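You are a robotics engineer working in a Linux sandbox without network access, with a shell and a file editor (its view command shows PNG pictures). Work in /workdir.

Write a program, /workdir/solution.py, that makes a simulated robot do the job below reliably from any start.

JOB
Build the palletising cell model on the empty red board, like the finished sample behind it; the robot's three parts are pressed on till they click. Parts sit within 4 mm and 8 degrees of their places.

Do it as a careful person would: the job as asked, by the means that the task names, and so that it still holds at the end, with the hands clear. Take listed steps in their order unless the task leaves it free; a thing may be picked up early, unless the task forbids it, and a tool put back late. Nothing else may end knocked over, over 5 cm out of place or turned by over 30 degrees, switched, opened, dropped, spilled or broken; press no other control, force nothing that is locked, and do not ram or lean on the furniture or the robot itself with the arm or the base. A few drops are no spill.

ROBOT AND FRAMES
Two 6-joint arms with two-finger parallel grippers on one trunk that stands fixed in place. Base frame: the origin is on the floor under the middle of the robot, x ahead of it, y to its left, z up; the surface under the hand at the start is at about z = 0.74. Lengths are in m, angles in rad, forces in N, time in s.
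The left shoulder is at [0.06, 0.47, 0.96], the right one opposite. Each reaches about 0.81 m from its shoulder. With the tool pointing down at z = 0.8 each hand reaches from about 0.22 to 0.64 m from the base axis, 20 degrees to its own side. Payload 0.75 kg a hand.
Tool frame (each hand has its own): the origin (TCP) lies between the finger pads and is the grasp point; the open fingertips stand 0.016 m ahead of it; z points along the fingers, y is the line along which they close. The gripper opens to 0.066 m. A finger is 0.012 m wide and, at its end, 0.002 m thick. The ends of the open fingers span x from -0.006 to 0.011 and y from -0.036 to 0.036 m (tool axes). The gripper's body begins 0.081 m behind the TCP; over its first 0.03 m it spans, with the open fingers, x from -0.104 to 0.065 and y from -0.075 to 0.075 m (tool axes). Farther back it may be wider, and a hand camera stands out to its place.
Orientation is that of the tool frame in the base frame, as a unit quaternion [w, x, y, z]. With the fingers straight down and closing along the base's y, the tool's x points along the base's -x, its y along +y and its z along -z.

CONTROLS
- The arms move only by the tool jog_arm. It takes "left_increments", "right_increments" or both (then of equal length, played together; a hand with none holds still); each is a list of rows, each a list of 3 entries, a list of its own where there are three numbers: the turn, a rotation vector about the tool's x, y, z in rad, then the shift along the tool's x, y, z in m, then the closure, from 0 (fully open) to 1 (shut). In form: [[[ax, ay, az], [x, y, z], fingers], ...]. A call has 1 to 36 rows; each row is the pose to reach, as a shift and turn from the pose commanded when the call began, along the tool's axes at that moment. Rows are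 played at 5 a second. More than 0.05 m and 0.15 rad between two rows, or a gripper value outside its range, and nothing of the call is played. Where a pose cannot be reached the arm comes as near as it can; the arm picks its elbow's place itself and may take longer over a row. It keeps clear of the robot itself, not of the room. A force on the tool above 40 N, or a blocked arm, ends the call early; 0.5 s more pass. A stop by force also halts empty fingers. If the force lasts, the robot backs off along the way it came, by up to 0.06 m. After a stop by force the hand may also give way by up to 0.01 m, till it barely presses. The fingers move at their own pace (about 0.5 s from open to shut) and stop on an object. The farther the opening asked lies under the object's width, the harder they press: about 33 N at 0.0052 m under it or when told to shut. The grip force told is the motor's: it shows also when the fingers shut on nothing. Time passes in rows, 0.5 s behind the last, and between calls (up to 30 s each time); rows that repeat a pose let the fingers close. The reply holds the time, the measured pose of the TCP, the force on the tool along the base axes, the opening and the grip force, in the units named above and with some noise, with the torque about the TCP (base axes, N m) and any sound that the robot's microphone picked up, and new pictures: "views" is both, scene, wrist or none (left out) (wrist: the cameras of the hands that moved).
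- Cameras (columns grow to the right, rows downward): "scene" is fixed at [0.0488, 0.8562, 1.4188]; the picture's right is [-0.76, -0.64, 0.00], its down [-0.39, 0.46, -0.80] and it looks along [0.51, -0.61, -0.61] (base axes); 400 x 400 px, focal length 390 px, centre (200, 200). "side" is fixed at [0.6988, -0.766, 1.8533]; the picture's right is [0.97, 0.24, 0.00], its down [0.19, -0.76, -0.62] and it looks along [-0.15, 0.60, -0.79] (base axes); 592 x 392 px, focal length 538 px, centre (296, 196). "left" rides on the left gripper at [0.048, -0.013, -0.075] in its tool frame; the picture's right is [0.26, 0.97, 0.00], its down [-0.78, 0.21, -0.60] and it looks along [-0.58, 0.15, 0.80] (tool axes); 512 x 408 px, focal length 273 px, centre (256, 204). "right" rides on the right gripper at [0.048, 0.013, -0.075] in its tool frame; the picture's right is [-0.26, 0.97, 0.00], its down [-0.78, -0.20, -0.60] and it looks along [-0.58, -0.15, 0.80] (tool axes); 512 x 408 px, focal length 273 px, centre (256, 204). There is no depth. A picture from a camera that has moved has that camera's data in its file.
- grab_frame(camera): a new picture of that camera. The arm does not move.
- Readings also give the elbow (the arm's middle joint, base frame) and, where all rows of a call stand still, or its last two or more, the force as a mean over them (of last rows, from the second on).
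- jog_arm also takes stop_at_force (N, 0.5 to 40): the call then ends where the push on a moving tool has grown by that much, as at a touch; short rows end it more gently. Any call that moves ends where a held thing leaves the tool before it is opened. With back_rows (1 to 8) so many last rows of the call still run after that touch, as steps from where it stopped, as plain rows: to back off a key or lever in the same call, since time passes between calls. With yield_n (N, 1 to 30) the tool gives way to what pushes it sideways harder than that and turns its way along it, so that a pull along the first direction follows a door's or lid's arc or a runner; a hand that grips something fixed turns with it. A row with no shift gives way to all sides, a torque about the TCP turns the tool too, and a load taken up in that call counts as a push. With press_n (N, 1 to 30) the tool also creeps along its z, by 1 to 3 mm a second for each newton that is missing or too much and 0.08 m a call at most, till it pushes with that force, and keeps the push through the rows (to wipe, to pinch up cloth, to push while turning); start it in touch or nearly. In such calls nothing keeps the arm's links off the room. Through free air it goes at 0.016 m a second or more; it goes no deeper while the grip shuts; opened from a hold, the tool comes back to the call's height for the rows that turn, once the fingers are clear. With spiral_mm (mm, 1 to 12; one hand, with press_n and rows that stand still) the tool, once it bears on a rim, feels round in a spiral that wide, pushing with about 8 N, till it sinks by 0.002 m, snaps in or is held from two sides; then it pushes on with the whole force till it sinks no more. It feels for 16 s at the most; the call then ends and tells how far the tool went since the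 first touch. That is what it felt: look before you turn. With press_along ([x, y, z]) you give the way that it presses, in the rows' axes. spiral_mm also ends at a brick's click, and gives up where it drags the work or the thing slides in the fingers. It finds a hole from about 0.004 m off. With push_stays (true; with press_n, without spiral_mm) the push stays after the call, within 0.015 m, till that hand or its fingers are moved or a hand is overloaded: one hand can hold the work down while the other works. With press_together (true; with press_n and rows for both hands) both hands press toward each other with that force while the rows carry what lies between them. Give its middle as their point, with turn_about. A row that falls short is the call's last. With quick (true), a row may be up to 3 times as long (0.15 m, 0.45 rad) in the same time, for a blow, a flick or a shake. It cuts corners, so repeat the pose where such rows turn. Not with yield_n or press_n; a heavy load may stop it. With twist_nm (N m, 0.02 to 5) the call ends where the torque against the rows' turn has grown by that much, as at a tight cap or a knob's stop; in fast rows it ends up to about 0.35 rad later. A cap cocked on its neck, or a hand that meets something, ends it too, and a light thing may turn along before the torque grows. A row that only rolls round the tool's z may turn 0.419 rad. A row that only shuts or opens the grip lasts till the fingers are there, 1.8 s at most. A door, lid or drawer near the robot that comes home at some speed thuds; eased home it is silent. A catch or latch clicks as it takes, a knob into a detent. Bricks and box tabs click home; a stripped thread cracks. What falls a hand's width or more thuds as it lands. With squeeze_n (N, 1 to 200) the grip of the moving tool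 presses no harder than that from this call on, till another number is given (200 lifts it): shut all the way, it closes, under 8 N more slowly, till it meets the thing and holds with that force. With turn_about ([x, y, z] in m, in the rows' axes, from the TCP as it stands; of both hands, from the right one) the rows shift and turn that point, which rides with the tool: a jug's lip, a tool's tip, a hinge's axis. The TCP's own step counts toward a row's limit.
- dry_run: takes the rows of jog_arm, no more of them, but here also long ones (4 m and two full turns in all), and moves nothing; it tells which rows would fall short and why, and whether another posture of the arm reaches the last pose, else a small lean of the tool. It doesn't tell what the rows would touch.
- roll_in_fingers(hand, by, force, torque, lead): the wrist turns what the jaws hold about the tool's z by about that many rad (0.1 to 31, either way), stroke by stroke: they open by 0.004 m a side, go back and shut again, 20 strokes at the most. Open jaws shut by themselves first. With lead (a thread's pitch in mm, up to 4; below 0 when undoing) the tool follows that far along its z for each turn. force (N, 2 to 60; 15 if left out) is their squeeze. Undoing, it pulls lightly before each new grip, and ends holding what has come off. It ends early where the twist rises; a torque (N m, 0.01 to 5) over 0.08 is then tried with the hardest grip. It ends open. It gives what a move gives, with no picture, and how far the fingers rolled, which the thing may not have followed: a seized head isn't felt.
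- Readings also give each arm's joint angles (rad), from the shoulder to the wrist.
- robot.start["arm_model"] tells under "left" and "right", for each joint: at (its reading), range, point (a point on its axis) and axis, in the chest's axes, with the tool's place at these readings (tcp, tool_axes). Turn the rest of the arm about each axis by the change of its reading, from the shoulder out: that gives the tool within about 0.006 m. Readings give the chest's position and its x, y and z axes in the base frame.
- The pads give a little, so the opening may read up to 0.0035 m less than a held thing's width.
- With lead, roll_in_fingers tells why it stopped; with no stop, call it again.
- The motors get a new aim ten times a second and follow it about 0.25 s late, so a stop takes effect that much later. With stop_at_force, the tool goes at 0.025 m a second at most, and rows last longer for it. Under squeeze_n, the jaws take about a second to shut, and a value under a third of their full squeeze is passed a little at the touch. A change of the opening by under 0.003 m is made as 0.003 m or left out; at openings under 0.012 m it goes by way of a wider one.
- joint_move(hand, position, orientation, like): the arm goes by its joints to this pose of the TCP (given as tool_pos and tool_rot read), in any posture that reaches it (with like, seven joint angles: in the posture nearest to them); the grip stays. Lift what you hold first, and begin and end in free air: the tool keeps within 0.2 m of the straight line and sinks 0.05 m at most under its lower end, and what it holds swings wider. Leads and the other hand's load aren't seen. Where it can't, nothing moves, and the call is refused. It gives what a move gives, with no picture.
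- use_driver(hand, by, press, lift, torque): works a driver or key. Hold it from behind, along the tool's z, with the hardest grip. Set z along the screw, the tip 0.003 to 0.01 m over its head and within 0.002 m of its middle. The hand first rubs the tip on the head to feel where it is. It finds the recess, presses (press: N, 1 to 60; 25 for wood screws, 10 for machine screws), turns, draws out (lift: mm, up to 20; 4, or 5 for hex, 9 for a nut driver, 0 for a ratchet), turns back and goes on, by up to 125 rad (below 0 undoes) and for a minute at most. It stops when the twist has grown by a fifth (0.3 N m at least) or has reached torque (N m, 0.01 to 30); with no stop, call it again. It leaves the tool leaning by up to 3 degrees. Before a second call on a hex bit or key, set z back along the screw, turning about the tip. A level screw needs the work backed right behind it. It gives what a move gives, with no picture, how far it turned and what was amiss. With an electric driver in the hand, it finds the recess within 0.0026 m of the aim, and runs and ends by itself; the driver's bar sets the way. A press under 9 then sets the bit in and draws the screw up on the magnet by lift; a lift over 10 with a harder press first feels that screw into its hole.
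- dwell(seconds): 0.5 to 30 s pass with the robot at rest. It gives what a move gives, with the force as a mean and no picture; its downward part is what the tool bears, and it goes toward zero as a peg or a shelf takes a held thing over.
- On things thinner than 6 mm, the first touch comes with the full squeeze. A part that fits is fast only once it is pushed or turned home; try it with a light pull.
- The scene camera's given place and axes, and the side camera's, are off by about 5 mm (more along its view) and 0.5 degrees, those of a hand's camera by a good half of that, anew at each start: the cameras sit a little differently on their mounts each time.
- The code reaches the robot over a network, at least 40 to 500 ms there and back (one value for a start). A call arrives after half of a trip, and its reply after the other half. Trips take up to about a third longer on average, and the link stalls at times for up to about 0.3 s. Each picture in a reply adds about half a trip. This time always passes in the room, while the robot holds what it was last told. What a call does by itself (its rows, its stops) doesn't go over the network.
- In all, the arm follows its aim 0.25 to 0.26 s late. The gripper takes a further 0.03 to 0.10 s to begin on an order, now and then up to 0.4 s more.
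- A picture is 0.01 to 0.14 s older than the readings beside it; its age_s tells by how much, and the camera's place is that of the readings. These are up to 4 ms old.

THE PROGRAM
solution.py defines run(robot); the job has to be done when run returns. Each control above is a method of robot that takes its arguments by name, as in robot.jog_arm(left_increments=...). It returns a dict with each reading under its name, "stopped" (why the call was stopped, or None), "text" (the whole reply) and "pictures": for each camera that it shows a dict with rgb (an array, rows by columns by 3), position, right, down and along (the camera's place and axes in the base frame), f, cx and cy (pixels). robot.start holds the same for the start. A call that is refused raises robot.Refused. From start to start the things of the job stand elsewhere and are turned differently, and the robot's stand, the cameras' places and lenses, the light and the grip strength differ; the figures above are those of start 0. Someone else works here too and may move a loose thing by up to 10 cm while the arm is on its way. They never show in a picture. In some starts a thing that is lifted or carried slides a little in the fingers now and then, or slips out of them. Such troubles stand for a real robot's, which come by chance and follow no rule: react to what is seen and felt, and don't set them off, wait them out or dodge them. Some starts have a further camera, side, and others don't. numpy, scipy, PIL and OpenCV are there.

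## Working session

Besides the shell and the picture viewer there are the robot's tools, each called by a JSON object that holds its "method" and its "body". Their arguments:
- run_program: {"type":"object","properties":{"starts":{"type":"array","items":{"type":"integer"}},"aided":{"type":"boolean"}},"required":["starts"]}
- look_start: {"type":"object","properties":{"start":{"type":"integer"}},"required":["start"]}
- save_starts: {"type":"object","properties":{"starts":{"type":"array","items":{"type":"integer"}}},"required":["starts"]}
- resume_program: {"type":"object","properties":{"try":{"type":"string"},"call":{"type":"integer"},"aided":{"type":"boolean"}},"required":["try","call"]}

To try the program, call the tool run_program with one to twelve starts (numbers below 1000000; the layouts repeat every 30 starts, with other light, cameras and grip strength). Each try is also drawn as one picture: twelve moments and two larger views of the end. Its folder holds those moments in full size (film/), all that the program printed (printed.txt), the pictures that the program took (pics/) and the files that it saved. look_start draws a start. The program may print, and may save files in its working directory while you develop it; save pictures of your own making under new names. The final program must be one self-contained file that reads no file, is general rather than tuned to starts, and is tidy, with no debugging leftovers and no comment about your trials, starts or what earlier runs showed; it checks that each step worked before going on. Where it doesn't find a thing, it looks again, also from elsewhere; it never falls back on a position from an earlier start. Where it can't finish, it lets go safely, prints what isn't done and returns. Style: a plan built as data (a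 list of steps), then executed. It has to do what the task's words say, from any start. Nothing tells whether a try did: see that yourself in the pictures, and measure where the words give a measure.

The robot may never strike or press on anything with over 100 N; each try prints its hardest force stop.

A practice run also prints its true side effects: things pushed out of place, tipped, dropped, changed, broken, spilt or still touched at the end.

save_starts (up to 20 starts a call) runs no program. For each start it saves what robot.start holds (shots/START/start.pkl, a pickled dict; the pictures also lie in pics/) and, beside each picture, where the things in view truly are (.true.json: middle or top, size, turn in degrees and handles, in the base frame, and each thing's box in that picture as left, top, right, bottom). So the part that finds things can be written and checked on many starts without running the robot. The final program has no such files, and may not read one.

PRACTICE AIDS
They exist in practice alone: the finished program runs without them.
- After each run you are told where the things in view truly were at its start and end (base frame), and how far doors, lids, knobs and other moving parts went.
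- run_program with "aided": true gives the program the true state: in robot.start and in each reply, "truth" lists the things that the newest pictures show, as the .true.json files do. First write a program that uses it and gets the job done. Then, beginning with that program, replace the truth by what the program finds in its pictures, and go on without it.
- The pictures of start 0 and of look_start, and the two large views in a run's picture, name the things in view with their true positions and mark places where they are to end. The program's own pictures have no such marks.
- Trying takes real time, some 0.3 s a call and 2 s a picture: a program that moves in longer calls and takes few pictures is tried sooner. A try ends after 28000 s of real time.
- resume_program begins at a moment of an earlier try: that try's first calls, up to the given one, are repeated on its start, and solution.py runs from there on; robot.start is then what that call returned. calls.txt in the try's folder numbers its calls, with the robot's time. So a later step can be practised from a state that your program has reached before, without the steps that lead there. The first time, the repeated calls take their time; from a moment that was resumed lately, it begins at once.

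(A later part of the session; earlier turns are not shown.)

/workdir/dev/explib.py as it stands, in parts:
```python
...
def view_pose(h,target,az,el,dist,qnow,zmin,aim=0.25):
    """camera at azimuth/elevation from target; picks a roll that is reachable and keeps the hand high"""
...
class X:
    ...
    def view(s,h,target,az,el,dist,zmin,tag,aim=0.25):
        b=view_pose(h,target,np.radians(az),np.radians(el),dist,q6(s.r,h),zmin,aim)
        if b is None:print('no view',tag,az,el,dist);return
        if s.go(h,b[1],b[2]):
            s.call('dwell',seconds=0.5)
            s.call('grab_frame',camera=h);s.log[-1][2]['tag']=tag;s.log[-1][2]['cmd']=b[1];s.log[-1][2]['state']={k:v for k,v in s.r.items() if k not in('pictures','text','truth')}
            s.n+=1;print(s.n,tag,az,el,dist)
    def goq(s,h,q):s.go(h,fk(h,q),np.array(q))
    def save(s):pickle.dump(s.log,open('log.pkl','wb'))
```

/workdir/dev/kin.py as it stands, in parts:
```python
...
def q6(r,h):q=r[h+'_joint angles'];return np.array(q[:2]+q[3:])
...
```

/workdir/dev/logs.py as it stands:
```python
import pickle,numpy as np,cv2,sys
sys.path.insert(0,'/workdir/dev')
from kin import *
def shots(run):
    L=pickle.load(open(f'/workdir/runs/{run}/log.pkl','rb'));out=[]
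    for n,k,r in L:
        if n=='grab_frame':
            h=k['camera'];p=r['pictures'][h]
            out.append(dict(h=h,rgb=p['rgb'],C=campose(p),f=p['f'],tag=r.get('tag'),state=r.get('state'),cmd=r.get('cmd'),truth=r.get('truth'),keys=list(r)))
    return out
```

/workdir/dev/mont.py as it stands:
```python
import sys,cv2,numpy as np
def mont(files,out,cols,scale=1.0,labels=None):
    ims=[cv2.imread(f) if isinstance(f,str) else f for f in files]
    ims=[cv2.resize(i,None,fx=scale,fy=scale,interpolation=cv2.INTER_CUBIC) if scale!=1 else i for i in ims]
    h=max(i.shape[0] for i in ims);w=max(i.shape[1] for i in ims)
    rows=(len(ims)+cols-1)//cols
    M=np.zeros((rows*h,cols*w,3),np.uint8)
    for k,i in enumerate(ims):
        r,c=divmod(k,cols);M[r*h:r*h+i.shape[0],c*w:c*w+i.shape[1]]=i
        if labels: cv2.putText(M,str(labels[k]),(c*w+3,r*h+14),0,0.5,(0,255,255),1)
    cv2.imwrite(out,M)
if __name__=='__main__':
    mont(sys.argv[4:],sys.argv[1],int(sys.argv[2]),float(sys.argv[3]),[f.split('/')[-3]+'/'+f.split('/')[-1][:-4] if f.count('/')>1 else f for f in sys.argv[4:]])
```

{"method": "run_program", "body": {"starts": [0], "aided": true}}

```text
start 0: the program ran to its end; ended at 64 s after 55 calls; force stops 0; side effects: none; picture: runs/006_start0/film.png
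truly, at the start (base frame, m): model board middle [0.518, 0.193, 0.755], turned -92.0 degrees; magazine post middle [0.621, 0.57, 0.798], turned -90.0 degrees; model fence middle [0.653, -0.038, 0.789], turned -18.0 degrees; magazine post middle [0.62, 0.522, 0.798], turned -90.0 degrees; model fence middle [0.638, -0.086, 0.789], turned -18.0 degrees; magazine post middle [0.62, 0.474, 0.798], turned -90.0 degrees; model fence middle [0.622, -0.133, 0.789], turned -18.0 degrees; model beacon middle [0.62, 0.426, 0.798], turned -90.0 degrees; model pallet middle [0.465, -0.065, 0.748], turned -111.0 degrees; model cabinet middle [0.35, 0.21, 0.783], turned 55.0 degrees; model wheel middle [0.463, 0.459, 0.752], turned 120.0 degrees; model wheel middle [0.786, 0.57, 0.752], turned -126.0 degrees; model wheel middle [0.679, 0.278, 0.752], turned 33.0 degrees; model wheel middle [0.508, 0.621, 0.752], turned -104.0 degrees; model wheel middle [0.378, 0.523, 0.752], turned 44.0 degrees; robot base middle [0.36, -0.242, 0.763], turned 24.0 degrees
truly, at the end (base frame, m): model board middle [0.518, 0.193, 0.755], turned -92.0 degrees; magazine post middle [0.621, 0.57, 0.798], turned -90.0 degrees; model fence middle [0.653, -0.038, 0.789], turned -18.0 degrees; magazine post middle [0.62, 0.522, 0.798], turned -90.0 degrees; model fence middle [0.638, -0.086, 0.789], turned -18.0 degrees; magazine post middle [0.62, 0.474, 0.798], turned -90.0 degrees; model fence middle [0.622, -0.133, 0.789], turned -18.0 degrees; model beacon middle [0.62, 0.426, 0.798], turned -90.0 degrees; model pallet middle [0.465, -0.065, 0.748], turned -111.0 degrees; model cabinet middle [0.35, 0.21, 0.783], turned 55.0 degrees; model wheel middle [0.463, 0.459, 0.752], turned 120.0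 degrees; model wheel middle [0.786, 0.57, 0.752], turned -126.0 degrees; model wheel middle [0.679, 0.278, 0.752], turned 33.0 degrees; model wheel middle [0.508, 0.621, 0.752], turned -104.0 degrees; model wheel middle [0.378, 0.523, 0.752], turned 44.0 degrees; robot base middle [0.36, -0.242, 0.763], turned 24.0 degrees
no view base 180 89 0.14
no view base 180 50 0.14
no view base 270 50 0.14
no view base 0 50 0.14
no view base 90 50 0.14
no view base 225 30 0.14
no view base 315 30 0.14
no view base 135 30 0.14
1 upper 180 89 0.15
2 upper 180 50 0.15
3 upper 270 50 0.15
4 upper 0 50 0.15
5 upper 90 50 0.15
no view upper 225 30 0.15
no view upper 315 30 0.15
no view upper 135 30 0.15
6 fore 180 89 0.17
7 fore 180 50 0.17
8 fore 270 50 0.17
9 fore 0 50 0.17
no view fore 90 50 0.17
10 fore 225 30 0.17
11 fore 315 30 0.17
no view fore 135 30 0.17
12 pallet 180 89 0.16
no view pallet 180 50 0.16
no view pallet 270 50 0.16
no view pallet 0 50 0.16
no view fence 250 30 0.19
13 fence 220 50 0.19
14 fence 200 70 0.19
no view fence 170 30 0.19
no view fence 280 40 0.19
no view rack 180 30 0.19
no view rack 140 40 0.19
15 rack 200 70 0.19
no view rack 100 50 0.19
no view wheel 180 89 0.14
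no view wheel 180 30 0.14
no view wheel 90 40 0.14
16 cab 180 89 0.17
no view cab 325 45 0.17
no view cab 145 45 0.17
no view cab 55 45 0.17
```

```bash
cd /workdir; python3 - <<'E'
import sys; sys.path.insert(0,'dev')
from logs import *
from mont import mont
S=shots('006_start0')
im=[s['rgb'][...,::-1].copy() for s in S]
import collections
G=collections.defaultdict(list)
for i,s in enumerate(S):G[s['tag']].append(i)
print(dict(G))
for t in('base','upper','fore'):mont([im[i] for i in G[t]],f'view/{t}.png',3,1.4,G[t])
ix=G['pallet']+G['fence'];mont([im[i] for i in ix],f'view/a.png',3,1.2,ix)
ix=G['rack']+G['wheel']+G['cab'];mont([im[i] for i in ix],f'view/b.png',4,1.1,ix)
print({t['name'] for s in S for t in s['truth']})
E
```

```text
{'upper': [0, 1, 2, 3, 4], 'fore': [5, 6, 7, 8, 9, 10], 'pallet': [11], 'fence': [12, 13], 'rack': [14], 'cab': [15]}Traceback (most recent call last):
  File "<stdin>", line 10, in <module>
  File "/workdir/dev/mont.py", line 5, in mont
    h=max(i.shape[0] for i in ims);w=max(i.shape[1] for i in ims)
ValueError: max() iterable argument is empty
```

```bash
cd /workdir; python3 - <<'E'
s=open('dev/explib.py').read()
s=s.replace("""        b=view_pose(h,target,np.radians(az),np.radians(el),dist,q6(s.r,h),zmin,aim)
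""","""        for dist in dist+np.arange(0,0.1,0.01):
            b=view_pose(h,target,np.radians(az),np.radians(el),dist,q6(s.r,h),zmin,aim)
            if b is not None:break
""")
open('dev/explib.py','w').write(s)
E
cat > dev/exp2.py <<'E'
def run(robot):
    x=X(robot)
    x.goq('left',[0,-0.3,1.6,0,1.6,0])
    V=[(180,89),(180,50),(270,50),(0,50),(90,50),(225,30),(315,30),(135,30)]
    for az,el in V:x.view('right',[0.36,-0.242,.765],az,el,.14,.805,'base',0.15)
    for az,el in [(150,25),(225,30),(315,30),(30,35)]:x.view('right',[0.455,-0.295,.76],az,el,.15,.8,'upper',.15)
    x.goq('right',[0.6,0.0,1.4,0,1.6,0])
    for az,el in [(180,40),(250,30),(160,60)]:x.view('right',[0.465,-0.065,.75],az,el,.15,.80,'pallet')
    x.goq('right',[0.6,0.0,1.4,0,1.6,0])
    for az,el in [(250,25),(170,35),(280,40),(252,45)]:x.view('right',[0.622,-0.133,.79],az,el,.17,.85,'fence',.15)
    x.goq('right',[0.6,0.0,1.4,0,1.6,0])
    x.goq('right',[0,-0.3,1.6,0,1.6,0])
    for az,el in [(180,30),(140,40),(100,50),(200,45)]:x.view('left',[0.62,0.47,.80],az,el,.19,.87,'rack',.15)
    x.goq('left',[0,-0.1,1.4,0,1.6,0])
    for az,el in [(180,89),(180,30),(90,40)]:x.view('left',[0.378,0.523,.752],az,el,.14,.79,'wheel',.15)
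    x.goq('left',[0.5,-0.1,1.4,0,1.6,0])
    for az,el in [(325,45),(145,45),(55,45)]:x.view('left',[0.35,0.21,.79],az,el,.17,.85,'cab',.15)
    x.save()
E
cat dev/kin.py dev/explib.py dev/exp2.py > solution.py
```

```text
(no output)
```

{"method": "run_program", "body": {"starts": [0]}}

```text
start 0: the program ran to its end; ended at 117 s after 94 calls; force stops 0; side effects: none; picture: runs/007_start0/film.png
truly, at the start (base frame, m): model board middle [0.518, 0.193, 0.755], turned -92.0 degrees; magazine post middle [0.621, 0.57, 0.798], turned -90.0 degrees; model fence middle [0.653, -0.038, 0.789], turned -18.0 degrees; magazine post middle [0.62, 0.522, 0.798], turned -90.0 degrees; model fence middle [0.638, -0.086, 0.789], turned -18.0 degrees; magazine post middle [0.62, 0.474, 0.798], turned -90.0 degrees; model fence middle [0.622, -0.133, 0.789], turned -18.0 degrees; model beacon middle [0.62, 0.426, 0.798], turned -90.0 degrees; model pallet middle [0.465, -0.065, 0.748], turned -111.0 degrees; model cabinet middle [0.35, 0.21, 0.783], turned 55.0 degrees; model wheel middle [0.463, 0.459, 0.752], turned 120.0 degrees; model wheel middle [0.786, 0.57, 0.752], turned -126.0 degrees; model wheel middle [0.679, 0.278, 0.752], turned 33.0 degrees; model wheel middle [0.508, 0.621, 0.752], turned -104.0 degrees; model wheel middle [0.378, 0.523, 0.752], turned 44.0 degrees; robot base middle [0.36, -0.242, 0.763], turned 24.0 degrees
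truly, at the end (base frame, m): model board middle [0.518, 0.193, 0.755], turned -92.0 degrees; magazine post middle [0.621, 0.57, 0.798], turned -90.0 degrees; model fence middle [0.653, -0.038, 0.789], turned -18.0 degrees; magazine post middle [0.608, 0.514, 0.796], turned -89.0 degrees; model fence middle [0.638, -0.086, 0.789], turned -18.0 degrees; magazine post middle [0.62, 0.474, 0.798], turned -90.0 degrees; model fence middle [0.622, -0.133, 0.789], turned -18.0 degrees; model beacon middle [0.62, 0.426, 0.798], turned -90.0 degrees; model pallet middle [0.465, -0.065, 0.748], turned -111.0 degrees; model cabinet middle [0.35, 0.21, 0.783], turned 55.0 degrees; model wheel middle [0.463, 0.459, 0.752], turned 120.0 degrees; model wheel middle [0.786, 0.57, 0.752], turned -126.0 degrees; model wheel middle [0.679, 0.278, 0.752], turned 33.0 degrees; model wheel middle [0.508, 0.621, 0.752], turned -104.0 degrees; model wheel middle [0.378, 0.523, 0.752], turned 44.0 degrees; robot base middle [0.36, -0.242, 0.763], turned 24.0 degrees
1 base 180 89 0.15000000000000002
2 base 180 50 0.16
3 base 270 50 0.16
4 base 0 50 0.16
5 base 90 50 0.16
6 base 225 30 0.19
7 base 315 30 0.19
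8 base 135 30 0.19
9 upper 150 25 0.2
10 upper 225 30 0.19
11 upper 315 30 0.19
12 upper 30 35 0.18
13 pallet 180 40 0.18
14 pallet 250 30 0.19
15 pallet 160 60 0.16
16 fence 250 25 0.25
17 fence 170 35 0.22000000000000003
18 fence 280 40 0.21000000000000002
19 fence 252 45 0.2
20 rack 180 30 0.25
21 rack 140 40 0.22
22 rack 100 50 0.2
23 rack 200 45 0.21
24 wheel 180 89 0.15000000000000002
25 wheel 180 30 0.19
26 wheel 90 40 0.17
27 cab 325 45 0.2
28 cab 145 45 0.19
29 cab 55 45 0.2
```

```bash
cd /workdir; python3 - <<'E'
import sys; sys.path.insert(0,'dev')
from logs import *
from mont import mont
S=shots('006_start0')+shots('007_start0')
im=[s['rgb'][...,::-1].copy() for s in S]
import collections
G=collections.defaultdict(list)
for i,s in enumerate(S):G[s['tag']].append(i)
print(dict(G))
for t in('base','upper','fore'):mont([im[i] for i in G[t]],f'view/{t}.png',3,1.4,G[t])
ix=G['pallet']+G['fence'];mont([im[i] for i in ix],f'view/a.png',4,1.1,ix)
ix=G['rack']+G['wheel']+G['cab'];mont([im[i] for i in ix],f'view/b.png',4,1.1,ix)
E
```

```text
{'upper': [0, 1, 2, 3, 4, 24, 25, 26, 27], 'fore': [5, 6, 7, 8, 9, 10], 'pallet': [11, 28, 29, 30], 'fence': [12, 13, 31, 32, 33, 34], 'rack': [14, 35, 36, 37, 38], 'cab': [15, 42, 43, 44], 'base': [16, 17, 18, 19, 20, 21, 22, 23], 'wheel': [39, 40, 41]}
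```

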